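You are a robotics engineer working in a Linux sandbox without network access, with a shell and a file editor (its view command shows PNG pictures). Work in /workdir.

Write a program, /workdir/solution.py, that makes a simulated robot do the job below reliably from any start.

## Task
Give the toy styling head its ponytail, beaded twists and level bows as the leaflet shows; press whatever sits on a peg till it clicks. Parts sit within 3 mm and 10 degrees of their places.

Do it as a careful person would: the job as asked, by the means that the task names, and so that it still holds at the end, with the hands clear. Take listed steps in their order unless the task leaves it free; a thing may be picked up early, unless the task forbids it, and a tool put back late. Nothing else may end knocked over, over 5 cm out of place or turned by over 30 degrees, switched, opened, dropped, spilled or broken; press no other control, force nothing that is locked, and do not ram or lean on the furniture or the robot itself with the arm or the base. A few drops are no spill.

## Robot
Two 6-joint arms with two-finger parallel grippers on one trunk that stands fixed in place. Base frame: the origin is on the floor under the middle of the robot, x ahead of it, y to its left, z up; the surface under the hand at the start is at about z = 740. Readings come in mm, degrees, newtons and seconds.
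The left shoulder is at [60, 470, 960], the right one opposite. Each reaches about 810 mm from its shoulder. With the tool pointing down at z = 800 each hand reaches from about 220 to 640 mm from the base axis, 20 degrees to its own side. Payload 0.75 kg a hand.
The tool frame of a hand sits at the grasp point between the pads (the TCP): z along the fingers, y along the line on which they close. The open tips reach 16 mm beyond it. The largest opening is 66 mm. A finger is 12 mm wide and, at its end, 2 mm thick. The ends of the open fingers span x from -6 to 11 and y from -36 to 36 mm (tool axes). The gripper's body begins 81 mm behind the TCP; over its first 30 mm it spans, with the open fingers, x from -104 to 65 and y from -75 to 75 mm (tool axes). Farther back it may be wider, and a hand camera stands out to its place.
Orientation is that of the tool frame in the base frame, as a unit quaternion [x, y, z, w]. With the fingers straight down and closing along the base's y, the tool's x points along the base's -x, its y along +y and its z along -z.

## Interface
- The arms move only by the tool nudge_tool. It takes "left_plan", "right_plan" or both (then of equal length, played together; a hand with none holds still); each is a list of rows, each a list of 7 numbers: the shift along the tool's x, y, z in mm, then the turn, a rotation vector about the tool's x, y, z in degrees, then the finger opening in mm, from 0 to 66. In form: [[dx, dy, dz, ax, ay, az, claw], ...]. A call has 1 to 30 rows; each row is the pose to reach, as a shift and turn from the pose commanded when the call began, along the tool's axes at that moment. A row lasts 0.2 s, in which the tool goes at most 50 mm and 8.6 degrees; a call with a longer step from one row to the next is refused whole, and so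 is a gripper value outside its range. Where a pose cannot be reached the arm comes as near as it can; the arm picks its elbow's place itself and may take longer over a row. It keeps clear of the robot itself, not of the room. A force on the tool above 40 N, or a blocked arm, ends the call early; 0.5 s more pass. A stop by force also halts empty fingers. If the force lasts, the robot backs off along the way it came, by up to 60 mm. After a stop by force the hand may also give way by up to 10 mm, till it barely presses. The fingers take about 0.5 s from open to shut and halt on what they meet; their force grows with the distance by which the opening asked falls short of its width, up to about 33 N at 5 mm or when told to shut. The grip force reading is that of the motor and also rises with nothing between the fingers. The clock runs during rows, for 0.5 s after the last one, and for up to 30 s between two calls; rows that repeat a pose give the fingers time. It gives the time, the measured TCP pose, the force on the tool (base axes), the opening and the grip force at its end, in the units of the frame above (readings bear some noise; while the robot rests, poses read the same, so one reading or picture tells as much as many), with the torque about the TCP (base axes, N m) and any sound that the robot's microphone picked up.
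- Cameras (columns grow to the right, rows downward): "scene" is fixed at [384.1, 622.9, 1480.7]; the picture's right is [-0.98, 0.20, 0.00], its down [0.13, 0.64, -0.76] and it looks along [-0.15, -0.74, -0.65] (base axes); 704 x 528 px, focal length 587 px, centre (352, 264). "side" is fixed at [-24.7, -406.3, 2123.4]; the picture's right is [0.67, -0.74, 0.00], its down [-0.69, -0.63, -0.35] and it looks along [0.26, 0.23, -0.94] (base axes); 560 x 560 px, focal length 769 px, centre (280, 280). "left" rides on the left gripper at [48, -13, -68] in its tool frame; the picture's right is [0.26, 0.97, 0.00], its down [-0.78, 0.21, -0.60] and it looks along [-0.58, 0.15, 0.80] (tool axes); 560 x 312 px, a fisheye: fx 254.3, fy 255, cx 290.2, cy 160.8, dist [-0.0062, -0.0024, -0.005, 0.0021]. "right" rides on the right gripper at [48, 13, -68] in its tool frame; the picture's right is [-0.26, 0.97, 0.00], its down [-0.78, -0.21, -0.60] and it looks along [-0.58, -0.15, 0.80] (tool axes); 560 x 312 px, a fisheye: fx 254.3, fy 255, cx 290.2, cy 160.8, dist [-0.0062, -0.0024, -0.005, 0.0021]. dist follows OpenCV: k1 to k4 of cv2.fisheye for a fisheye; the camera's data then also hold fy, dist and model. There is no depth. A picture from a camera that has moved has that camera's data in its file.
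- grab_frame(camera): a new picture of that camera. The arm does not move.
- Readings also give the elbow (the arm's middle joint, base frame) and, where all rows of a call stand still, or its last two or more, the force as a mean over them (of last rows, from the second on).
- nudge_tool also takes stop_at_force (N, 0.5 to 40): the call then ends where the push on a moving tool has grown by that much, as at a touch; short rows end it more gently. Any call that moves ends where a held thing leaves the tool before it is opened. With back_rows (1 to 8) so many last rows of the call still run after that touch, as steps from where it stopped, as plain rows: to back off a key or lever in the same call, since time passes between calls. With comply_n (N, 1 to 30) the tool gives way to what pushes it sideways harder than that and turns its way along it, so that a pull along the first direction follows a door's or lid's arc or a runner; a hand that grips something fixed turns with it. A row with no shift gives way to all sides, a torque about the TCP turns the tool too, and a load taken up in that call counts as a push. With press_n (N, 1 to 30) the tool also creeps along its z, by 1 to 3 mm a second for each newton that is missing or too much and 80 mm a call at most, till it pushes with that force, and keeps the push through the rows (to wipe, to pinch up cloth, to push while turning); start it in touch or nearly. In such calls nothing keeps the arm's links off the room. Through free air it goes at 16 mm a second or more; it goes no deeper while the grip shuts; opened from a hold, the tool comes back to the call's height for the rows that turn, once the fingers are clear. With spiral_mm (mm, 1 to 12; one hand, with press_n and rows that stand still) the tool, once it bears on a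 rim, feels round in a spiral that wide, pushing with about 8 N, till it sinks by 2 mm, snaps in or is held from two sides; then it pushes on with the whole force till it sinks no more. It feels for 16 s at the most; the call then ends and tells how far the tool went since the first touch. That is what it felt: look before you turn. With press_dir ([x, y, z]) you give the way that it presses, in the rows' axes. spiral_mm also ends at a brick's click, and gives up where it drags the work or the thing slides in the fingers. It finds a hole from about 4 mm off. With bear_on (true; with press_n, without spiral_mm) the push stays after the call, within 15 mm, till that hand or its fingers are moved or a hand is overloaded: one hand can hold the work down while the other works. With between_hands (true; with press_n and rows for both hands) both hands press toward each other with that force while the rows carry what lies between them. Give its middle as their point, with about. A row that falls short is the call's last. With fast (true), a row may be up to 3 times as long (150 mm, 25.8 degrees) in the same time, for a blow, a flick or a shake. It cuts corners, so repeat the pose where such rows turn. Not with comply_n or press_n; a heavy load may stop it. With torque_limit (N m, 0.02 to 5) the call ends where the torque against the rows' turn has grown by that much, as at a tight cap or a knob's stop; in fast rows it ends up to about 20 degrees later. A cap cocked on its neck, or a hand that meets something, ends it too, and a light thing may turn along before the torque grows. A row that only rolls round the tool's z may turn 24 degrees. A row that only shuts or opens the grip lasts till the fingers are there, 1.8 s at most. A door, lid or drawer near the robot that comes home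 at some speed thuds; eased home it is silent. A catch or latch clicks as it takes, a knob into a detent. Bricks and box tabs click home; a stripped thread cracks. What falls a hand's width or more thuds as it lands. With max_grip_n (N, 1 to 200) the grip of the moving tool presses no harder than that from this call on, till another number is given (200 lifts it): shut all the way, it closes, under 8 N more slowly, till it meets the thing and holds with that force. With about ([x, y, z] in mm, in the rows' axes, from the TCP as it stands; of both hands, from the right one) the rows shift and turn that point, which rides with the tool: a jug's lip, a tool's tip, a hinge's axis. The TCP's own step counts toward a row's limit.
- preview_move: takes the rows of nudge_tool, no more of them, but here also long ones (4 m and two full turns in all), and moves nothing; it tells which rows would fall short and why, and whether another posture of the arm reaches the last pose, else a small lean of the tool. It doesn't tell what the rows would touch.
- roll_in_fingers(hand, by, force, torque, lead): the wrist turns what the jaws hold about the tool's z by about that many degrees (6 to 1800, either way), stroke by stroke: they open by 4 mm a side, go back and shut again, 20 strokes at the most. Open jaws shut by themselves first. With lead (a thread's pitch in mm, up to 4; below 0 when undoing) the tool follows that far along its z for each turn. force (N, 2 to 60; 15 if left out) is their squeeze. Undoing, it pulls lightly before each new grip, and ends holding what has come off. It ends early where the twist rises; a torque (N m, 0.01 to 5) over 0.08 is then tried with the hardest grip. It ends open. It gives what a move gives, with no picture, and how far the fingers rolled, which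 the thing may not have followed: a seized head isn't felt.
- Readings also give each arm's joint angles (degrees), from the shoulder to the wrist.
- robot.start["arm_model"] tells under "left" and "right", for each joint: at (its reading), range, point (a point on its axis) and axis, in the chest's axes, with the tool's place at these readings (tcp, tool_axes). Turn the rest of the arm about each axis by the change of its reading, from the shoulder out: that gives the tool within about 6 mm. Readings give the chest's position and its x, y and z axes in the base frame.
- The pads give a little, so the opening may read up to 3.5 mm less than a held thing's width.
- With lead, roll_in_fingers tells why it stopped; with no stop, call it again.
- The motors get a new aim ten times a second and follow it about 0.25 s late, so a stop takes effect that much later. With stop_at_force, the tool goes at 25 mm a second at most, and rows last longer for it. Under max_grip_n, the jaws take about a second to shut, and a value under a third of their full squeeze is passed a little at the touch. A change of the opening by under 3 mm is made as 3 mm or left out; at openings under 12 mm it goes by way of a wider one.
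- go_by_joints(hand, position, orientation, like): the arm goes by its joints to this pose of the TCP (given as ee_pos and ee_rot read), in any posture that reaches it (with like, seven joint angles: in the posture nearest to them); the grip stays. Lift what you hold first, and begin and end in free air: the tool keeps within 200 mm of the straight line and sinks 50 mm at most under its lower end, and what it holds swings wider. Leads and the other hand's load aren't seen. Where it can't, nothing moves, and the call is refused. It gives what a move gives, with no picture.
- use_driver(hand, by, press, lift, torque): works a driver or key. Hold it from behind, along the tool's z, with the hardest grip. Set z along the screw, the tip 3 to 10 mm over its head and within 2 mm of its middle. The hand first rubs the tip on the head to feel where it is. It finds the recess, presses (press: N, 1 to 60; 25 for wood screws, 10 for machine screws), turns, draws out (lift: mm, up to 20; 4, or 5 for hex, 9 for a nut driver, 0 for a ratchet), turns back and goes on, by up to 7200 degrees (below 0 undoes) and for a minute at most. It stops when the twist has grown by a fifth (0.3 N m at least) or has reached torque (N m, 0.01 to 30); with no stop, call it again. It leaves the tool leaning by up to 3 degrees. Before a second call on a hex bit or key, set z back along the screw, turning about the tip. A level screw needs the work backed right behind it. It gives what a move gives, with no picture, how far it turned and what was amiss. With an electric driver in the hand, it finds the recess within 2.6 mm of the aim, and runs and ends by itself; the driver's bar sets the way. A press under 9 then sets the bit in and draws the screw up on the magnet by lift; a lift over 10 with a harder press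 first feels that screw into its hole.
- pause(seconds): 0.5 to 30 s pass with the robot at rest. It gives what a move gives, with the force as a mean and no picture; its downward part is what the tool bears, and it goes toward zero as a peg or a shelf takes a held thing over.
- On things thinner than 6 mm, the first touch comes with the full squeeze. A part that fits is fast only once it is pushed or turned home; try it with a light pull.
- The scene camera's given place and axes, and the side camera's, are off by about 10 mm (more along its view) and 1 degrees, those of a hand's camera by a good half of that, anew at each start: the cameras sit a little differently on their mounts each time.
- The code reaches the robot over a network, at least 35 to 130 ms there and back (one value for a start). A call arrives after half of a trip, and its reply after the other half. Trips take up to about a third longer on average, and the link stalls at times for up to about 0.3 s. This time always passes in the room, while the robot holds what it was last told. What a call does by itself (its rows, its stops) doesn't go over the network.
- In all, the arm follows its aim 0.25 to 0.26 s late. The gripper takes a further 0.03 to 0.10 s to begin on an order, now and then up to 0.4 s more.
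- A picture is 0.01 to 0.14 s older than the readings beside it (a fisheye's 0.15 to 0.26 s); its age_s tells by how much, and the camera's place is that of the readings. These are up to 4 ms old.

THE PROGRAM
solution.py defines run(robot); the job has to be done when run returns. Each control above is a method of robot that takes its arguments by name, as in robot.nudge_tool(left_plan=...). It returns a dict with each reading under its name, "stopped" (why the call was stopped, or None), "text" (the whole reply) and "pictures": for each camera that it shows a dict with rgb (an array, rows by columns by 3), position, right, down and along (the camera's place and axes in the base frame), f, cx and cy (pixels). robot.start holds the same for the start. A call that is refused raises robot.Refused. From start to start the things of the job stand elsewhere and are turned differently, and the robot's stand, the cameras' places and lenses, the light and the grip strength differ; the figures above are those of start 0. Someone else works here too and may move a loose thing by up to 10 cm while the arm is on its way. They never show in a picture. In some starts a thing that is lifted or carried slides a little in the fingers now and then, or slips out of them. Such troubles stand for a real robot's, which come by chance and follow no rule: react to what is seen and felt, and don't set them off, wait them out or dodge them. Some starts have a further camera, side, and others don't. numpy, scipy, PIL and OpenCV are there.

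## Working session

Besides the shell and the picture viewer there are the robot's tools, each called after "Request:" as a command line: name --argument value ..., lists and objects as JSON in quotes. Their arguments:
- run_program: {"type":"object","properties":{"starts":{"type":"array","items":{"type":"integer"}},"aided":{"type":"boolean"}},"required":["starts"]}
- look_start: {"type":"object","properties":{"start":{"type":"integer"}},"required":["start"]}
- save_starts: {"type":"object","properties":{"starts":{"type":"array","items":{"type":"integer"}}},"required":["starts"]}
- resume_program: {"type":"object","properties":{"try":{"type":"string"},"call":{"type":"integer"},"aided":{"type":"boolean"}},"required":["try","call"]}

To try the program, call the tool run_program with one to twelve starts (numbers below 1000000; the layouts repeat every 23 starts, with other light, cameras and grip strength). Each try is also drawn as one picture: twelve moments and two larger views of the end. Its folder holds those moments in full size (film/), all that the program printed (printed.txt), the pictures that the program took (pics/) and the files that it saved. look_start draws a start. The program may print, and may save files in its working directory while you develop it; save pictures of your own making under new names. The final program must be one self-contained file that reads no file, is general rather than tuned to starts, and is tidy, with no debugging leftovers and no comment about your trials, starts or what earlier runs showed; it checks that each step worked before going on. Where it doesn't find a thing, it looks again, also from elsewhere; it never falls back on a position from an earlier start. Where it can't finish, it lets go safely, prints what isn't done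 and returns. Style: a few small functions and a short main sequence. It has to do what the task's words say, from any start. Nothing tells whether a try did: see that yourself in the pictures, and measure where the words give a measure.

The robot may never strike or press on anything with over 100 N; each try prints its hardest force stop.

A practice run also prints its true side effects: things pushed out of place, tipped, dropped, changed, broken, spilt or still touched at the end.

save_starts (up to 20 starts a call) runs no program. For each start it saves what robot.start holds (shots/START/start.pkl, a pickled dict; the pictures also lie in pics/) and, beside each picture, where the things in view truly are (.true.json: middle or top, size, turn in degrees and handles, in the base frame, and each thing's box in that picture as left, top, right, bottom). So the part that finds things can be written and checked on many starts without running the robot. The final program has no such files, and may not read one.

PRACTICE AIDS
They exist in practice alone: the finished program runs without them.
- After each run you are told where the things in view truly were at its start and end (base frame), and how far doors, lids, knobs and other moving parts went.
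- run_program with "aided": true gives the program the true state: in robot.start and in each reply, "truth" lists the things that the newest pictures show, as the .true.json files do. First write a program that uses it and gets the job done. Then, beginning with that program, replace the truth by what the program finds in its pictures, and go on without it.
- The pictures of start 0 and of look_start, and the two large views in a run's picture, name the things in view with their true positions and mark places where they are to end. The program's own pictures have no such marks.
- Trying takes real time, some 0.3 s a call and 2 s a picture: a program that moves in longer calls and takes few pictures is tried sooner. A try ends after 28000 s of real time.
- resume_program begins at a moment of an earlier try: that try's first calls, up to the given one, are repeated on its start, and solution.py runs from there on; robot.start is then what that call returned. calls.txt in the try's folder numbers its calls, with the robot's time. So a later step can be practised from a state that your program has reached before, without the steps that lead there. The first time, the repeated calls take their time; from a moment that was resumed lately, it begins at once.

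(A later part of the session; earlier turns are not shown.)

```bash
cd /workdir && ls && wc -l src/*.py && ls runs | tail -30
```

```text
an.py
batch.py
build.py
dev.py
e2.py
e3.py
ed.py
empty.py
explib.py
fing.py
grip.pkl
lay.py
mont.py
pics
runs
shape.py
shots
sol.py
solution.py
src
src_012
src_015
src_017
src_018
src_019
src_020
src_022
start0
state.pkl
state.py
surv.sh
t1.py
t10.py
t11.py
t12.py
t13.py
t14.py
t15.py
t16.py
t17.py
t18.py
t19.py
t2.py
t20.py
t21.py
t22.py
t23.py
t24.py
t25.py
t26.py
t27.py
t28.py
t29.py
t3.py
t30.py
t31.py
t32.py
t33.py
t34.py
t35.py
t4.py
t5.py
t6.py
t7.py
t8.py
t9.py
t9b.py
taps.py
tools.py
tplan.py
tplan.sh
v
vis.py
x1.py
x2.py
x3.py
x4.py
x5.py
x_give.py
x_prev.py
x_tap.py
xbuild.py
run 020 = starts 49,35,41,42,43,60,68,56,63,52,61,26 (src_020): easel by vision, head first, put_back, touch height, check_seated
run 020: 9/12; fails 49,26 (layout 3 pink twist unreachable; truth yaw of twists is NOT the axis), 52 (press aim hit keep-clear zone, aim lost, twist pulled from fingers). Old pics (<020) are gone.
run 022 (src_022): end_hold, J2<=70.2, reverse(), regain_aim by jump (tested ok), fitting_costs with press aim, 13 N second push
  131 src/a_geom.py
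  172 src/b_shapes.py
  169 src/c_vision.py
  307 src/d_world.py
  207 src/e_plan.py
  194 src/f_arm.py
  309 src/g_task.py
 1489 total
019_start34
019_start35
019_start36
019_start37
019_start38
019_start39
019_start40
019_start41
019_start45
020_start26
020_start35
020_start41
020_start42
020_start43
020_start49
020_start52
020_start56
020_start60
020_start61
020_start63
020_start68
021_start52
022_start26
022_start46
022_start49
022_start51
022_start52
022_start60
022_start64
022_start72
```

```bash
cd /workdir && cat src/a_geom.py src/b_shapes.py
```

```text
"""Dress the toy styling head as its leaflet shows.

The hand cameras find the head and the parts by their outlines. One Kalman filter keeps their poses
together with the errors of the arms, so that a held part can be lined up with its pin by sight.
Poses are 4 x 4 matrices; lengths are in mm, angles in degrees.
"""
from contextlib import suppress
from itertools import product
from typing import NamedTuple

import cv2
import numpy as np
from scipy.spatial.transform import Rotation

TABLE = 740.0
UP = np.array([0.0, 0.0, 1.0])
RAD = np.pi / 180
inv = np.linalg.inv
norm = np.linalg.norm


class Setback(Exception):
    """Something went wrong that another try may mend."""


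class Stuck(Exception):
    """A step cannot be finished."""


# ---------------------------------------------------------------- poses

def unit(v):
    return np.asarray(v, float) / (norm(v, axis=-1, keepdims=True) + 1e-12)


def shift(x=0.0, y=0.0, z=0.0):
    poses = np.tile(np.eye(4), np.broadcast(x, y, z).shape + (1, 1))
    poses[..., 0, 3], poses[..., 1, 3], poses[..., 2, 3] = x, y, z
    return poses


def turn(axis, angle):
    j, k = {'x': (1, 2), 'y': (2, 0), 'z': (0, 1)}[axis]
    cos, sin = np.cos(np.radians(angle)), np.sin(np.radians(angle))
    poses = np.tile(np.eye(4), np.shape(angle) + (1, 1))
    poses[..., j, j], poses[..., j, k], poses[..., k, j], poses[..., k, k] = cos, -sin, sin, cos
    return poses


def frame(origin, z, x):
    """The pose at origin with this z axis, and its x axis as near to x as can be."""
    z = unit(z)
    y = unit(np.cross(z, x))
    return np.r_[np.c_[np.cross(y, z), y, z, origin], [[0, 0, 0, 1]]]


def to_pose(vector):
    pose = shift(*vector[:3])
    pose[:3, :3] = Rotation.from_rotvec(vector[3:], degrees=True).as_matrix()
    return pose


def to_vector(pose):
    return np.r_[pose[:3, 3], Rotation.from_matrix(pose[:3, :3]).as_rotvec(degrees=True)]


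def apply(pose, points):
    return points @ np.swapaxes(pose[..., :3, :3], -1, -2) + pose[..., None, :3, 3]


def adjoint(pose):
    """Carries a small shift and turn from the pose's own axes to those it is given in."""
    axes = pose[:3, :3]
    return np.block([[axes, RAD * np.cross(pose[:3, 3], axes.T).T], [np.zeros((3, 3)), axes]])


# ---------------------------------------------------------------- arm kinematics

SIDES = {'left': -1, 'right': 1}
LOWEST = np.array([-30, -60, 32, -168, 15, -170])
HIGHEST = np.array([120, 70.2, 165, 168, 121, 170])


def shoulder(side):
    return np.array([60, -470 * side, 960])


def links(side, q):
    """The frames after each joint, and that of the tool, for joint angles q."""
    q = np.moveaxis(q, -1, 0)
    frames = [shift(*shoulder(side)) @ turn('z', side * q[0])]
    for move in (turn('y', q[1]), shift(59.5, 0, 300) @ turn('y', q[2]), shift(z=300) @ turn('z', side * q[3]),
                 turn('y', q[4]), turn('z', side * q[5]), shift(z=199.7)):
        frames.append(frames[-1] @ move)
    return frames


def forward(side, q):
    return links(side, q)[-1]


def jacobian(side, q):
    """How the tool moves, in its own axes, for a degree of each joint."""
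    *frames, tool = links(side, q)
    return np.array([adjoint(inv(tool) @ link)[:, column] * sign for link, column, sign
                     in zip(frames, (5, 4, 4, 5, 4, 5), (side, 1, 1, side, 1, side))]).T


def inverse(side, tool):
    """Joint angles for a tool pose; the elbow is straight where the pose is out of reach."""
    x, y, z = np.moveaxis(tool[..., :3, 3] - 199.7 * tool[..., :3, 2] - shoulder(side), -1, 0)
    upper, crank = np.hypot(59.5, 300), np.arctan2(59.5, 300)
    bend = np.arccos(np.clip((x * x + y * y + z * z - upper ** 2 - 300 ** 2) / (600 * upper), -1, 1))
    lean = np.arctan2(np.hypot(x, y), z) - np.arctan2(300 * np.sin(bend), upper + 300 * np.cos(bend))
    swing = np.arctan2(y, x)
    wrist = turn('y', -(lean + bend) / RAD) @ turn('z', -swing / RAD) @ tool
    return np.stack([side * swing, lean - crank, bend + crank,
                     side * np.arctan2(wrist[..., 1, 2], wrist[..., 0, 2]),
                     np.arccos(np.clip(wrist[..., 2, 2], -1, 1)),
                     side * np.arctan2(wrist[..., 2, 1], -wrist[..., 2, 0])], -1) / RAD


def gravity(side, q):
    """The torque of the arm's own weight on each joint, N m."""
    *frames, tool = links(side, q)
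    masses = [(1, 0.9, frames[1] @ [30, 0, 150, 1]), (2, 0.9, frames[2] @ [0, 0, 150, 1]),
              (4, 0.3, tool @ [0, 0, -133, 1]), (5, 0.6, tool @ [-20, 0, -100, 1])]
    axes = [link[:3, column] * sign for link, column, sign
            in zip(frames, (2, 1, 1, 2, 1, 2), (side, 1, 1, side, 1, side))]
    return np.array([sum(mass * np.cross(UP, at[:3] - frames[j][:3, 3]) @ axes[j]
                         for link, mass, at in masses if link >= j) for j in range(6)]) * 9.81e-3
# ---------------------------------------------------------------- shapes

def corners(x, y, z):
    return np.array(list(product(x, y, z)), float)


def lathe(profile, sides=40):
    around = np.arange(sides) * 2 * np.pi / sides
    return np.concatenate([np.c_[r * np.cos(around), r * np.sin(around), np.full(sides, z)] for z, r in profile])


def drum(radius, bottom, top, edge=0.5, sides=40):
    arc = [(edge * (1 - np.sin(a)), radius - edge * (1 - np.cos(a))) for a in np.linspace(0, np.pi / 2, 4)]
    return lathe([(bottom + z, r) for z, r in arc] + [(top - z, r) for z, r in arc], sides)


def ball(radius, height, sides=40):
    """A ball with its middle at this height, cut off at z = 0."""
    arc = np.linspace(-np.arcsin(min(height / radius, 1)), np.pi / 2, sides // 2 + 1)
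    return lathe([(height + radius * np.sin(a), radius * np.cos(a)) for a in arc], sides)


# Points of the finger pads, best first: off their middle line, and back from their tips.
PAD = np.array([(0, 11), (0, 9), (0, 7), (0, 5.5), (1.5, 5), (-1.5, 5), (0, 4), (2.2, 4), (-2.2, 4),
                (0, 3), (3, 3), (-3, 3), (3.5, 2), (-3.5, 2)])


class Hold(NamedTuple):
    """A place where the fingers can close on a part, along the y axis of this frame."""
    place: np.ndarray
    width: float
    opening: float          # of the fingers before they close
    skew: float             # how far askew they may close
    firm: bool = True       # whether the part can be pressed home so, or only be moved
    pads: np.ndarray = PAD  # where on the fingers it may come to lie


class Shape(NamedTuple):
    """A part, with its origin at the mouth of its hole and z along the hole."""
    pieces: list                    # convex pieces: (colour, points)
    spheres: list                   # the room it takes up: (x, y, z, radius)
    holds: list = []
    rest: np.ndarray = np.eye(4)    # how it lies on the mat
    round: bool = True              # whether any turn about z is as good as another
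    ball: bool = False              # whether the fingers fail to set it square as they close

    @property
    def lies(self):
        return self.rest[2, 2] < 0.5


def upright_holds(height, width):
    return [Hold(shift(z=height), width, width + 12, 8), Hold(shift(z=height), width, width + 6, 21, False)]


def end_hold(length, pin):
    """A hold on both end faces of a drum, with the fingertips short of the pin that stands out of one."""
    return Hold(shift(z=length / 2) @ turn('x', 90), length, length + 11, 24, False, np.array([(0, -pin - 0.5)]))


def bead(colour):
    """The side of a white bead takes on the colour of the mat, so its lit top is looked for as well."""
    top = [('lit', lathe([(14.1, 9.7), (15, 8.8), (15.3, 7.6)]))] if colour == 'white' else []
    return Shape(top + [(colour, drum(10, 0, 15.3, 2.4))], [(0, 0, 7.6, 11)], upright_holds(8.5, 20))


def bobble(colour):
    return Shape([(colour, ball(12.06, 9.4))], [(0, 0, 9.4, 12)], upright_holds(9.4, 24), ball=True)


def hoop(colour, radius, height, edge):
    spheres = [(*p, height / 2 + 1) for p in lathe([(height / 2, radius - height / 2)], 8)]
    return Shape([(colour, drum(radius, 0, height, edge))], spheres, upright_holds(height / 2 + 1, 2 * radius))


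def twist(colour):
    pieces = [(colour, drum(10.2, 0, 18.2, 1.7)), ('hair', drum(3.9, 18.2, 50.2)), ('white', drum(2.56, 50.2, 59.8))]
    spheres = [(0, 0, 9, 12)] + [(0, 0, z, 5) for z in (24, 32, 40, 48, 56)]
    holds = [Hold(shift(z=10.5), 20.4, 32, 15), Hold(shift(z=9), 20.4, 34, 57, False)]
    holds += [Hold(shift(z=z), 7.8, 30, 51, False) for z in (34, 46)] + [end_hold(18.2, 3.9)]
    return Shape(pieces, spheres, holds, shift(-20, 0, 10.2) @ turn('y', 90))


def stem():
    pieces = [('hair', drum(9.7, 0, 40.2, 3.9)), ('hair', drum(13, 0, 4.7)), ('white', drum(2.5, 40.2, 47.6))]
    spheres = [(0, 0, 6, 14), (0, 0, 20, 11), (0, 0, 32, 11), (0, 0, 44, 4)]
    holds = [Hold(shift(z=18), 19.4, 32, 15), Hold(shift(z=29), 19.4, 32, 15), Hold(shift(z=27), 19.4, 42, 45, False),
             Hold(shift(z=23.8) @ turn('x', 90), 47.6, 58, 15, False), end_hold(40.2, 2.5)]
    return Shape(pieces, spheres, holds, shift(-20, 0, 12.95) @ turn('y', 95))


def bow():
    wing = np.concatenate([drum(3.6, 0, 12, 1, 16) + [x, y, 0] for x, y in ((4.9, 15.4), (-4.9, 15.4), (0.5, 5), (-0.5, 5))])
    pieces = [('green', drum(6.3, 0, 15.4, 1.5)), ('green', wing), ('green', wing * [1, -1, 1])]
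    holds = [Hold(shift(z=7), 38, 50, 0)] + [Hold(shift(z=7) @ turn('z', spin), 17, 36, 12, False) for spin in (60, 90, 120)]
    return Shape(pieces, [(0, y, 7, 9) for y in (-12, 0, 12)], holds, round=False)


def peg(x, z, azimuth, elevation, distance):
    """The seat of a peg on the head: z along the pin, y level."""
    return shift(x, 0, z) @ turn('z', azimuth) @ turn('y', 90 - elevation) @ shift(z=distance)


CROWN = shift(0.4, 0, 163.2)
PINK_PEG, BLUE_PEG = (peg(1.6, 105.7, azimuth, 40.5, 56.7) for azimuth in (80.9, -80.9))
LEFT_PEG, RIGHT_PEG = (peg(-5.7, 103, azimuth, 33.9, 56.45) for azimuth in (141.9, -141.9))


def styling_head():
    """The head, with its origin on the table and its face toward -x."""
    pieces = [('hair', (ball(1, 1, 64) - UP) * [61.6, 56.7, 64.5] + [0.5, 0, 96.1]),
              ('lilac', drum(67.3, -4, 11, 4, 64)), (None, drum(22, 10, 60))]
    spheres = [(0, 0, 96, 61.5), (0, 0, 25, 30), (-58, 0, 80, 10)] + [(*p, 9) for p in lathe([(4, 59)], 24)]
    for side in (1, -1):
        pieces += [(None, ball(14, 88, 12) + [0, 50 * side, 0]), (None, drum(14, 0, 5, sides=8) + [0, 68 * side, 0])]
        spheres += [(0, 50 * side, 88, 14), (0, 72 * side, 0, 12)]
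    for colour, seat, radius in (('hair', CROWN, 11.9), ('pink', PINK_PEG, 8.9), ('blue', BLUE_PEG, 8.9),
                                 ('green', LEFT_PEG, 6.9), ('green', RIGHT_PEG, 6.9)):
        pieces += [(colour, apply(seat, drum(radius, -3.8, 0))), (colour, apply(seat, drum(2.9, 0, 8.2, 0.8)))]
        spheres.append((*(seat @ [0, 0, 3, 1])[:3], 6))
    return Shape(pieces, spheres, rest=shift(z=0.8), round=False)


SHAPES = {'head': styling_head(), 'stem': stem(), 'bow': bow(),
          'scrunchie': hoop('pink', 22.5, 14.6, 5.6), 'ring': hoop('yellow', 16.65, 12, 3.2),
          'puff': Shape([('hair', ball(27, 20))], [(0, 0, 20, 27)], upright_holds(20, 54), ball=True),
          'pink twist': twist('pink'), 'blue twist': twist('blue'),
          'white bead': bead('white'), 'purple bead': bead('purple'),
          'pink bobble': bobble('pink'), 'blue bobble': bobble('blue')}


class Step(NamedTuple):
    part: str
    onto: str
    seat: np.ndarray    # the part's place on what carries it
    travel: float       # from the tip of the pin down to the seat
    clicks: bool


STEPS = [Step('stem', 'head', CROWN, 8.2, True),
         Step('scrunchie', 'stem', shift(z=4.7), 42.9, False),
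         Step('ring', 'stem', shift(z=19.3), 28.3, False),
         Step('puff', 'stem', shift(z=40.2), 7.4, True),
         Step('pink twist', 'head', PINK_PEG, 8.2, True),
         Step('blue twist', 'head', BLUE_PEG, 8.2, True),
         Step('white bead', 'pink twist', shift(z=18.2), 41.6, False),
         Step('white bead', 'blue twist', shift(z=18.2), 41.6, False),
         Step('purple bead', 'pink twist', shift(z=33.5), 26.3, False),
         Step('purple bead', 'blue twist', shift(z=33.5), 26.3, False),
         Step('pink bobble', 'pink twist', shift(z=52), 8.2, True),
         Step('blue bobble', 'blue twist', shift(z=52), 8.2, True),
         Step('bow', 'head', LEFT_PEG, 8.2, True),
         Step('bow', 'head', RIGHT_PEG, 8.2, True)]


# Places behind the head where the foot of the leaflet's easel may stand, and how its sheet leans back from there.
EASELS = np.array([shift(x, y) @ turn('z', yaw) @ turn('y', 28.5)
                   for x, y, yaw in product(range(115, 190, 3), range(-150, -90, 6), range(-4, 5))])


def finger_pieces(gap, side):
    """A finger in the tool's frame: the tip, whose outline is exact, and what hides the view behind it."""
    tip = np.r_[corners((-2.22, 7.62), (-0.13, 1.77), [16]), corners((-14.65, 15.11), (3.13, 16.53), [-20])]
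    rear = [np.r_[corners((-9.5, 15.5), (-0.6, 17), [-16]), corners((-19, 10), (-0.6, 14), [-62])],
            np.r_[corners((5, 15.5), (6, 17), [-16]), corners((5, 24), (12, 32), [-50])],
            apply(shift(17, 0, -56) @ turn('x', -90), lathe([(5.5, 11.5), (32, 11.5)], 12))]
    return [(colour, (points + [0, gap / 2, 0]) * [1, side, 1])
            for colour, points in [('dark', tip)] + [(None, points) for points in rear]]


def camera_mount(side):
    return frame([47, 12 * side, -67.5], [-0.5768, -0.153 * side, 0.8024], [-0.2565 * side, 0.9665, 0])
```

```bash
cd /workdir && cat src/c_vision.py src/d_world.py
```

```text
# ---------------------------------------------------------------- pictures

HUES = {'blue': (211, 20, 0.36), 'green': (176, 18, 0.38), 'pink': (322, 28, 0.24),     # hue, its spread,
        'purple': (259, 20, 0.36), 'yellow': (59, 17, 0.38), 'lilac': (253, 28, 0.13)}  # least saturation
CONTRAST = np.array([[0.25, 0.25, 0.25], [0.7, -0.7, 0], [-0.4, -0.4, 0.8]], np.float32)


def ramp(value, zero, one):
    return np.clip((value - zero) / (one - zero), 0, 1)


def colour_maps(rgb):
    """For each colour, how surely each pixel has it."""
    smooth = cv2.GaussianBlur(rgb.astype(np.float32), (0, 0), 0.7)
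    hue, saturation, value = cv2.split(cv2.cvtColor(smooth, cv2.COLOR_RGB2HSV))
    red, green, blue = cv2.split(smooth)
    maps = {name: ramp(abs((hue - middle + 180) % 360 - 180), spread + 4, spread - 4)
            * ramp(saturation, least - 0.05, least + 0.05) * ramp(value * saturation, 14, 26)
            for name, (middle, spread, least) in HUES.items()}
    greenness = (green - (red + blue) / 2) / (green + 10)
    bright = float(np.percentile(value, 80))
    maps['mat'] = ramp(greenness, 0.07, 0.11) * ramp(value, 45, 70) * (1 - maps['green'])
    maps['dark'] = ramp(value, 0.62 * bright, 0.5 * bright) * (1 - maps['mat']) * ramp(value * saturation, 45, 30)
    maps['white'] = ramp(greenness, 0.11, 0.07) * ramp(value, 0.45 * bright, 0.6 * bright) * ramp(saturation, 0.27, 0.2)
    maps['lit'] = 1.35 * maps['white']
    coolness, mat = (green - red) / (green + 10), maps['mat'] > 0.9     # sets shadows on the mat apart from hair
    maps['hair'] = maps['dark'] * ramp(coolness / max(float(np.median(coolness[mat])) if mat.sum() > 2000 else 0.2, 0.1), 0.85, 0.55)
    return maps


def sample(image, pixels):
    return cv2.remap(image, pixels.astype(np.float32), None, cv2.INTER_LINEAR, borderMode=cv2.BORDER_REPLICATE)


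class Picture:
    """A picture of a hand's fisheye camera."""

    def __init__(self, shot):
        self.maps = colour_maps(shot['rgb'])
        self.contrast = shot['rgb'].astype(np.float32) @ CONTRAST.T
        self.size = np.array(shot['rgb'].shape[1::-1])
        self.focal, self.centre = np.array([shot['f'], shot['fy']]), np.array([shot['cx'], shot['cy']])
        self.lens = np.r_[shot['dist'][::-1], 1]

    def project(self, points):
        aside = norm(points[..., :2], axis=-1, keepdims=True) + 1e-9
        angle = np.arctan2(aside, points[..., 2:])
        return self.centre + self.focal * points[..., :2] / aside * angle * np.polyval(self.lens, angle ** 2)

    def slope(self, points):
        """How the pixels of these points move with them: n x 2 x 3."""
        return np.stack([self.project(points + d) - self.project(points - d) for d in np.eye(3) / 20], -1) * 10

    def ray(self, pixel):
        aside = (pixel - self.centre) / self.focal
        angle = norm(aside) / np.polyval(self.lens, norm(aside) ** 2)
        return np.r_[np.sin(angle) * unit(aside), np.cos(angle)]

    def shows(self, pixels, border=5):
        inside = ((pixels > border) & (pixels < self.size - 1 - border)).all(-1)
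        return inside & (norm(pixels - self.centre, axis=-1) < 267 - border)


class Outline(NamedTuple):
    """Points on the outline of one piece."""
    colour: str
    points: np.ndarray      # in the camera's frame
    pixels: np.ndarray
    normals: np.ndarray     # outward, in the picture
    probe: float            # how many pixels to either side the colour is looked for

    def only(self, keep):
        return self._replace(points=self.points[keep], pixels=self.pixels[keep], normals=self.normals[keep])


def outline_of(picture, colour, points):
    """The whole outline of a convex piece, given in the camera's frame; None if it is out of sight."""
    middle = points.mean(0)
    facing = points @ frame(middle, middle, [1, 0.01, 0.02])[:3, :3]
    if middle[2] < 10 or facing[:, 2].min() < 2:
        return None
    flat = (facing[:, :2] / facing[:, 2:] * picture.focal).astype(np.float32)
    hull = cv2.convexHull(flat, returnPoints=False)[:, 0]
    hull = np.r_[hull, hull[0]]
    along = np.r_[0, np.cumsum(norm(np.diff(flat[hull], axis=0), axis=1))]
    stops = np.linspace(0, along[-1], int(np.clip(along[-1] / 3, 12, 120)), endpoint=False)
    rim = np.stack([np.interp(stops, along, c) for c in points[hull].T], 1)
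    pixels = picture.project(rim)
    normals = unit(np.roll(pixels, -1, 0) - np.roll(pixels, 1, 0))[:, ::-1] * [1, -1]
    thickness = 4 * cv2.contourArea(flat[hull]) / along[-1]
    return Outline(colour, rim, pixels, normals, np.clip(thickness / 8, 1.5, 5))


def count(outlines):
    return sum(len(o.pixels) for o in outlines)


def fill(image, outline, value):
    cv2.fillPoly(image, [np.round(outline.pixels * 16).astype(np.int32)], value, shift=4)


def visible_parts(picture, outlines, hidden):
    """Cuts each outline down to where no nearer piece hides it and another colour lies beside it."""
    order = np.argsort([-norm(o.points, axis=1).mean() for o in outlines])
    ranks = np.zeros(picture.size[::-1], np.int32)
    for rank, k in enumerate(order, 1):
        fill(ranks, outlines[k], rank)
    ranks[hidden > 0] = len(order) + 1
    colours = np.array([''] + [outlines[k].colour or '' for k in order] + [''])
    cut = list(outlines)
    for rank, k in enumerate(order, 1):
        o = outlines[k]
        across = o.pixels + o.normals * np.array([-2.5, -1.5, 1.5, 3.5])[:, None, None]
        found = ranks[tuple(np.clip(np.round(across).astype(int), 0, picture.size - 1).T[::-1])]
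        alike = colours[found] == o.colour
        keep = (alike & (found <= rank))[:, :2].all(1) & (~alike & (found < rank))[:, 2:].all(1)
        cut[k] = o.only(keep & picture.shows(o.pixels))
    return cut


def best_shift(picture, outlines, spread):
    """The shift, within this covariance, at which the outlines fit the colours best, and that fit (0 to 1).

    A fit stays low where hair is lacking, for only its hair tells a twist from a bobble.
    """
    steps = 1.5 * np.arange(-32, 33)
    shifts = np.stack(np.meshgrid(steps, steps), -1).reshape(-1, 2)
    surprise = np.einsum('ni,ij,nj->n', shifts, inv(spread + np.eye(2)), shifts) / 12
    shifts, surprise = shifts[surprise < 1], surprise[surprise < 1]
    fit, limit = 0, 1
    for o in outlines:
        inside, outside = (sample(picture.maps[o.colour], o.pixels + shifts[:, None] + k * o.probe * o.normals) for k in (-1, 1))
        fit += np.maximum(inside - outside, 0).sum(1)
        if o.colour == 'hair' and len(o.pixels) >= 8:
            limit = np.minimum(limit, inside.mean(1) + 0.25)
    fit = np.minimum(fit / count(outlines), limit)
    best = np.argmax(fit - 0.15 * surprise)
    return shifts[best], fit[best]


def find_edges(picture, outline, offset, reach):
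    """How far along its normal the true edge lies from each outline point, and where one was found at all."""
    steps = np.arange(-reach - 4, reach + 4.01, 0.5)
    lines = outline.pixels[:, None] + offset + outline.normals[:, None] * steps[:, None]
    beside = [lines + k * outline.normals[:, None, ::-1] * [1, -1] for k in (-1, 0, 1)]
    colour, contrast = (sum(sample(image, at) for at in beside) / 3
                        for image in (picture.maps[outline.colour], picture.contrast))
    total, k, rows = np.cumsum(colour, 1), np.arange(8, len(steps) - 8), np.arange(len(lines))
    drop = (total[:, k - 2] - total[:, k - 7] - total[:, k + 6] + total[:, k + 1]) / 5
    best = np.argmax(drop - 0.25 * abs(steps[k]) / max(reach, 3), 1)
    edge = steps[k[best]]
    for _ in range(2):
        middle = np.clip(np.round((edge - steps[0]) * 2).astype(int), 6, len(steps) - 7)
        window = contrast[rows[:, None], middle[:, None] + np.arange(-6, 7)]
        outer = window[:, -3:].mean(1, keepdims=True)
        change = window[:, :3].mean(1, keepdims=True) - outer
        strength = (change ** 2).sum(2) + 1e-6
        inside = np.clip(((window[:, 2:-2] - outer) * change).sum(2) / strength, -0.1, 1.1)
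        edge = steps[middle] + (inside.sum(1) - 4.5) / 2
    found = (drop[rows, best] > 0.55) & (strength[:, 0] > 18 ** 2) & (abs(edge) <= reach + 0.5)
    return edge + outline.normals @ offset, found


def blobs(picture, colour, hidden):
    """The middle and the area of each patch of this colour."""
    mask = cv2.morphologyEx(((picture.maps[colour] > 0.5) & (hidden == 0)).astype(np.uint8), cv2.MORPH_OPEN, np.ones((2, 2)))
    contours, _ = cv2.findContours(mask, cv2.RETR_LIST, cv2.CHAIN_APPROX_SIMPLE)
    moments = [cv2.moments(c) for c in contours if cv2.contourArea(c, True) < -25]
    return [(np.array([m['m10'], m['m01']]) / m['m00'] - 0.5, m['m00']) for m in moments]
# ---------------------------------------------------------------- what is where

SEEN = 0.45                     # the least fit of an outline that counts as a sighting
SURE = 0.85                     # and as one beyond doubt
MOVED = [25, 25, 0, 0, 0, 15]   # the doubt about a part that may have been moved on the mat
SLID = [3, 0.3, 3, 1, 8, 1]     # and about one that may have slid in the fingers


class Body:
    """A frame whose pose in its parent's frame (None: the room) is uncertain."""

    def __init__(self, name, parent=None, pose=np.eye(4)):
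        self.name, self.parent, self.pose = name, parent, pose
        self.shape = SHAPES.get(name)
        self.pieces = self.shape.pieces if self.shape else []
        self.slot = None        # its six rows of the covariance
        self.known = False      # whether it is thought to be at its pose
        self.fit = None         # how well the last picture bore that out; None if it was not in view
        self.in_view = 0.0      # how much of its outline that picture could show

    def points(self):
        return np.concatenate([points for _, points in self.pieces])

    def local(self):
        return self.pose, np.eye(6)

    def correct(self, change):
        self.pose = self.pose @ to_pose(change)

    def place(self):
        return self.local()[0] if self.parent is None else self.parent.place() @ self.local()[0]

    def sensitivity(self, size):
        """How the errors of all bodies move this one, in its own axes."""
        pose, own = self.local()
        rows = np.zeros((6, size)) if self.parent is None else adjoint(inv(pose)) @ self.parent.sensitivity(size)
        rows[:, self.slot] += own
        return rows


class Joints(Body):
    """An arm, whose joints stand at their readings plus unknown offsets."""

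    def __init__(self, side):
        super().__init__('joints')
        self.side, self.reading, self.offsets = side, np.zeros(6), np.zeros(6)

    def local(self):
        q = self.reading + self.offsets
        return forward(self.side, q), jacobian(self.side, q)

    def correct(self, change):
        self.offsets = self.offsets + change


class World:
    """An iterated Kalman filter over all bodies."""

    def __init__(self):
        self.bodies, self.covariance = [], np.zeros((0, 0))
        self.things = [self.add(Body(name)) for name in ['head'] + [step.part for step in STEPS]]
        self.head, *self.parts = self.things
        self.easel_votes = np.zeros(len(EASELS))

    def add(self, body, doubt=np.ones(6)):
        body.slot = slice(len(self.covariance), len(self.covariance) + 6)
        self.bodies.append(body)
        self.covariance = np.pad(self.covariance, (0, 6))
        self.loosen(body, doubt)
        return body

    def loosen(self, body, doubt, axes=np.eye(4)):
        """Adds doubt about three shifts and three turns; axes is the body's pose in the frame they refer to."""
        scale = np.kron(np.eye(2), axes[:3, :3].T) * doubt
        self.covariance[body.slot, body.slot] += scale @ scale.T

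    def fade(self, body, share):
        self.covariance[body.slot] *= share
        self.covariance[:, body.slot] *= share

    def put(self, body, parent, pose, doubt):
        """Starts a body afresh; the doubt is along the parent's axes."""
        body.parent, body.pose, body.known = parent, pose, True
        self.fade(body, 0)
        self.loosen(body, doubt, pose)

    def lose(self, part):
        part.parent, part.known = None, False

    def missing(self):
        return [body for body in self.things if not body.known]

    def held(self, holder):
        """The parts that this body carries; those of None lie loose on the mat."""
        return [part for part in self.parts if part.known and part.parent is holder]

    def easel(self):
        return self.head.pose @ EASELS[self.easel_votes.argmax()]

    def vote_for_easel(self, camera, picture):
        """Credits each place of the easel at which the lower rim of the sheet would part white from mat."""
        rims = [np.r_[corners([0], np.arange(-200, 201, 16), [inset]), corners([0], (inset - 210, 210 - inset), (6, 14, 22, 30))]
                for inset in (3, -3)]
        inside, outside = (picture.project(apply(inv(camera.place()) @ self.head.pose @ EASELS, rim)) for rim in rims)
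        edge = sample(picture.maps['white'], inside) * sample(picture.maps['mat'], outside)
        self.easel_votes += (edge * picture.shows(inside)).sum(1)

    def view(self, camera, picture, bodies):
        """The visible outlines of these (body, pose) pairs and of the hand's fingers, and what the fingers hide."""
        hidden, rear = np.zeros((2, *picture.size[::-1]), np.uint8)
        eye = inv(camera.place())
        tips = outlines_at(picture, eye, [(finger, finger.place()) for finger in camera.fingers])
        for _, o in tips:
            fill(hidden, o, 1)
            if not o.colour:
                fill(rear, o, 1)
        hidden, outlines = cv2.dilate(hidden, np.ones((3, 3))), {}
        for pairs, mask in (([(finger, o) for finger, o in tips if o.colour], cv2.dilate(rear, np.ones((7, 7)))),
                            (outlines_at(picture, eye, bodies), hidden)):
            for (body, _), o in zip(pairs, visible_parts(picture, [o for _, o in pairs], mask)):
                if o.colour and len(o.pixels) >= 3:
                    outlines.setdefault(body, []).append(o)
        return outlines, hidden

    def observe(self, camera, picture, movable=None):
        """Corrects all poses by one picture. movable is a body that may have shifted, and its doubt if so."""
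        size = len(self.covariance)
        spread, moved = self.covariance, np.zeros(size)
        for reach in (5, 3, 2):
            outlines, _ = self.view(camera, picture, [(b, b.place()) for b in self.things if b.known])
            eye, eye_rows, evidence = inv(camera.place()), camera.sensitivity(size), []
            for body in self.bodies:
                body.fit = None
                if count(outlines.get(body, [])) < 8 or (body in camera.fingers and self.held(camera.parent)):
                    continue
                seen_at = eye @ body.place()
                whole = outline_of(picture, None, apply(seen_at, body.points()))
                body.in_view = count(outlines[body]) / len(whole.pixels) if whole else 0
                rows = body.sensitivity(size) - adjoint(inv(seen_at)) @ eye_rows
                middle = np.concatenate([o.points for o in outlines[body]]).mean(0, keepdims=True)
                drift = np.concatenate([edge_slopes(picture, seen_at, middle, n[None]) for n in np.eye(2)]) @ rows
                offset, body.fit = best_shift(picture, outlines[body], drift @ spread @ drift.T)
                if movable and body is movable[0] and reach == 5:
                    offset = self.follow(*movable, picture, outlines[body], drift, offset)
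                if body.fit > (0.8 if body in camera.fingers else 0.3 if body.parent else SEEN):
                    evidence += [(rows, *e) for o in outlines[body] for e in edge_evidence(picture, seen_at, o, offset, reach)]
            change, spread = solve(evidence, inv(self.covariance), moved, reach)
            moved += change
            for body in self.bodies:
                body.correct(change[body.slot])
        self.covariance = (spread + spread.T) / 2

    def follow(self, body, doubt, picture, outlines, drift, offset):
        """Looks farther afield for a body, and lets it go there if it fits clearly better."""
        before = self.covariance.copy()
        self.loosen(body, doubt, body.pose)
        farther, fit = best_shift(picture, outlines, drift @ self.covariance @ drift.T)
        if fit > body.fit + 0.08 and (fit > SURE or not body.parent):
            body.fit = fit
            return farther
        self.covariance = before
        return offset

    def fit_at(self, camera, picture, part, place):
        outlines = self.view(camera, picture, [(part, place)])[0].get(part, [])
        return best_shift(picture, outlines, 25 * np.eye(2))[1] if count(outlines) > 20 else 0

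    def swivel(self, camera, picture, part):
        """Lets a held part turn about the line between the fingers if it fits clearly better so."""
        if self.fit_at(camera, picture, part, part.place()) < 0.6:
            poses = shift(2.7, 0, 10) @ turn('y', np.arange(-60, 61, 6)) @ shift(-2.7, 0, -10) @ part.pose
            fits = [self.fit_at(camera, picture, part, place) for place in part.parent.place() @ poses]
            if max(fits) > SURE:
                print('   swivel', round(max(fits), 2), 6 * np.argmax(fits) - 60)  # DEV
                self.put(part, part.parent, poses[np.argmax(fits)], SLID)

    def reverse(self, camera, picture, part):
        """Turns a lying part end for end if it fits better so, and tells whether it did."""
        middle = shift(*apply(part.pose, part.pieces[0][1]).mean(0))
        pose = middle @ turn('z', 180) @ inv(middle) @ part.pose
        better = self.fit_at(camera, picture, part, pose) > self.fit_at(camera, picture, part, part.pose) + 0.08
        if part.name == 'stem': print('   reverse', *(round(self.fit_at(camera, picture, part, p), 2) for p in (part.pose, pose)))  # DEV
        if better:
            self.put(part, None, pose, [3, 3, 0.2, 0.2, 0.2, 8])
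        return better

    def discover(self, camera, picture):
        """Looks anew for what is missing, and for loose parts that fit badly. Tells whether it found any."""
        if not self.head.known:
            return self.find(camera, picture, self.head)
        doubtful = [p for p in self.held(None) if p.fit is not None and p.fit < SURE and p.in_view > 0.75]
        for part in doubtful:
            part.known = part.fit > SEEN or norm((part.pose - camera.place())[:3, 3]) > 330
        wanted = sorted(self.missing() + [p for p in doubtful if p.known], key=lambda part: not part.shape.lies)
        return any([self.find(camera, picture, part) for part in wanted])

    def find(self, camera, picture, body):
        _, hidden = self.view(camera, picture, [])
        guesses = [guess_pose(picture, camera.place(), hidden, body, pixel, area)
                   for pixel, area in blobs(picture, body.pieces[0][0], hidden)]
        for fit, pose in sorted(filter(None, guesses), key=lambda guess: -guess[0]):
            rivals = [p for p in self.held(None) if p is not body and overlap(p, body, pose)]
            if body.known and (fit < body.fit + 0.1 or (body.fit > SEEN and norm((pose - body.pose)[:3, 3]) > 60)):
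                continue
            if not all((body.shape.lies and not rival.shape.lies) or (rival.shape.lies == body.shape.lies and fit > (rival.fit or 1) + 0.1)
                       for rival in rivals):
                continue
            if self.on_mat(camera, picture, body, pose):
                for rival in rivals:
                    rival.known = False
                self.put(body, None, pose, [12, 12, 0.2, 0.2, 0.2, 8 if body.shape.lies or not body.shape.round else 0.1])
                return True
        return False

    def on_mat(self, camera, picture, body, pose):
        """Whether a body at this pose would stand clear of the head, with the mat round it."""
        fixed = [(b, b.place()) for b in self.things if b.known and (b.parent or b not in self.parts)]
        alone, among = (self.view(camera, picture, others + [(body, pose)])[0].get(body, []) for others in ([], fixed))
        if count(among) <= 0.7 * count(alone):
            return False
        around = np.concatenate([o.pixels + (o.probe + 2) * o.normals for o in among])
        return sample(picture.maps['mat'], around[None]).mean() > (0.3 if body is self.head else 0.6)


def outlines_at(picture, eye, bodies):
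    pairs = [(body, outline_of(picture, c, apply(eye @ pose, p))) for body, pose in bodies for c, p in body.pieces]
    return [(body, o) for body, o in pairs if o]


def guess_pose(picture, eye, hidden, body, pixel, area):
    """How well the body, at rest on the table, can explain a patch of its colour, and at what pose; or None."""
    key = apply(body.shape.rest, body.pieces[0][1])
    centre = (key.min(0) + key.max(0)) / 2

    def resting(pixel, yaw):
        ray = eye[:3, :3] @ picture.ray(pixel)
        spot = eye[:3, 3] + ray * (TABLE + centre[2] - eye[2, 3]) / min(ray[2], -0.1)
        return shift(*spot) @ turn('z', yaw) @ shift(*-centre) @ body.shape.rest

    pose = resting(pixel, 0)
    whole = outline_of(picture, None, apply(inv(eye) @ pose, body.pieces[0][1]))
    if not (whole and 150 < pose[0, 3] < 720 and abs(pose[1, 3]) < 560):
        return None
    expected = cv2.contourArea(whole.pixels.astype(np.float32))
    if not 0.45 < area / expected < (4.5 if body.name in ('bow', 'white bead') else 1.7):
        return None
    best = 0, 0, 0, 0
    for yaw in range(0, 360, 10) if body.shape.lies else range(0, 180, 15) if body.name == 'bow' else [0]:
        outlines = [outline_of(picture, c, apply(inv(eye) @ resting(pixel, yaw), p)) for c, p in body.pieces if c]
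        if all(outlines):
            clear = share_in_view(picture, outlines, hidden)
            outlines = [o for o in visible_parts(picture, outlines, hidden) if len(o.pixels)]
            if count([o for o in outlines if o.colour == 'hair' or not body.shape.lies]) >= 8:
                offset, fit = best_shift(picture, outlines, np.eye(2) * max(area, expected) / 150)
                best = max(best, (fit * clear, clear, yaw, offset), key=lambda guess: guess[0])
    fit, clear, yaw, offset = best
    return (fit, resting(pixel + offset, yaw)) if fit > 0.55 and clear > 0.75 + 0.15 * body.shape.lies else None


def share_in_view(picture, outlines, hidden):
    pixels = np.concatenate([o.pixels for o in outlines])
    return (picture.shows(pixels) & (sample(hidden, pixels[None])[0] == 0)).mean()


def spheres_of(body, pose):
    spheres = np.array(body.shape.spheres, float)
    return np.c_[apply(pose, spheres[:, :3]), spheres[:, 3]]


def overlap(body, other, other_pose):
    a, b = spheres_of(body, body.place())[:, None], spheres_of(other, other_pose)
    return (norm(a[..., :3] - b[:, :3], axis=-1) < 0.8 * (a[..., 3] + b[:, 3])).any()


def edge_slopes(picture, seen_at, points, normals):
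    """How far these points move along these normals of the picture when their body shifts or turns."""
    push = np.einsum('ni,nij->nj', normals, picture.slope(points)) @ seen_at[:3, :3]
    return np.c_[push, RAD * np.cross(apply(inv(seen_at), points), push)]


def edge_evidence(picture, seen_at, outline, offset, reach):
    """The edges found along an outline, with the errors they share: a swelling and a shift of the whole piece."""
    misses, found = find_edges(picture, outline, offset, reach)
    if found.sum() < 3:
        return []
    o = outline.only(found)
    shared = 0.15 + 0.1 * picture.focal[0] / norm(o.points, axis=1).mean() + 0.002 * len(outline.pixels)
    return [(edge_slopes(picture, seen_at, o.points, o.normals), misses[found],
             np.c_[np.full(len(o.pixels), 1.5), o.normals] * shared)]


def solve(evidence, prior, moved, reach):
    """The change of all poses that best fits the edges, paying little heed to stray ones, and its covariance."""
    change = None
    for tolerance in (None, reach / 2, reach / 3, reach / 3):
        information, pull = prior.copy(), -prior @ moved
        for rows, slopes, misses, shared in evidence:
            weights = np.full(len(misses), min(4.0, 120 / len(misses)))
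            if tolerance:
                weights /= 1 + ((misses - slopes @ (rows @ change)) / tolerance) ** 2
            terms = np.c_[slopes, misses, shared]
            sums = terms.T @ (terms * weights[:, None])
            sums = sums[:7, :7] - sums[:7, 7:] @ inv(np.eye(3) + sums[7:, 7:]) @ sums[7:, :7]
            information += rows.T @ sums[:6, :6] @ rows
            pull += rows.T @ sums[:6, 6]
        change = np.linalg.solve(information, pull)
    return change, inv(information)
```

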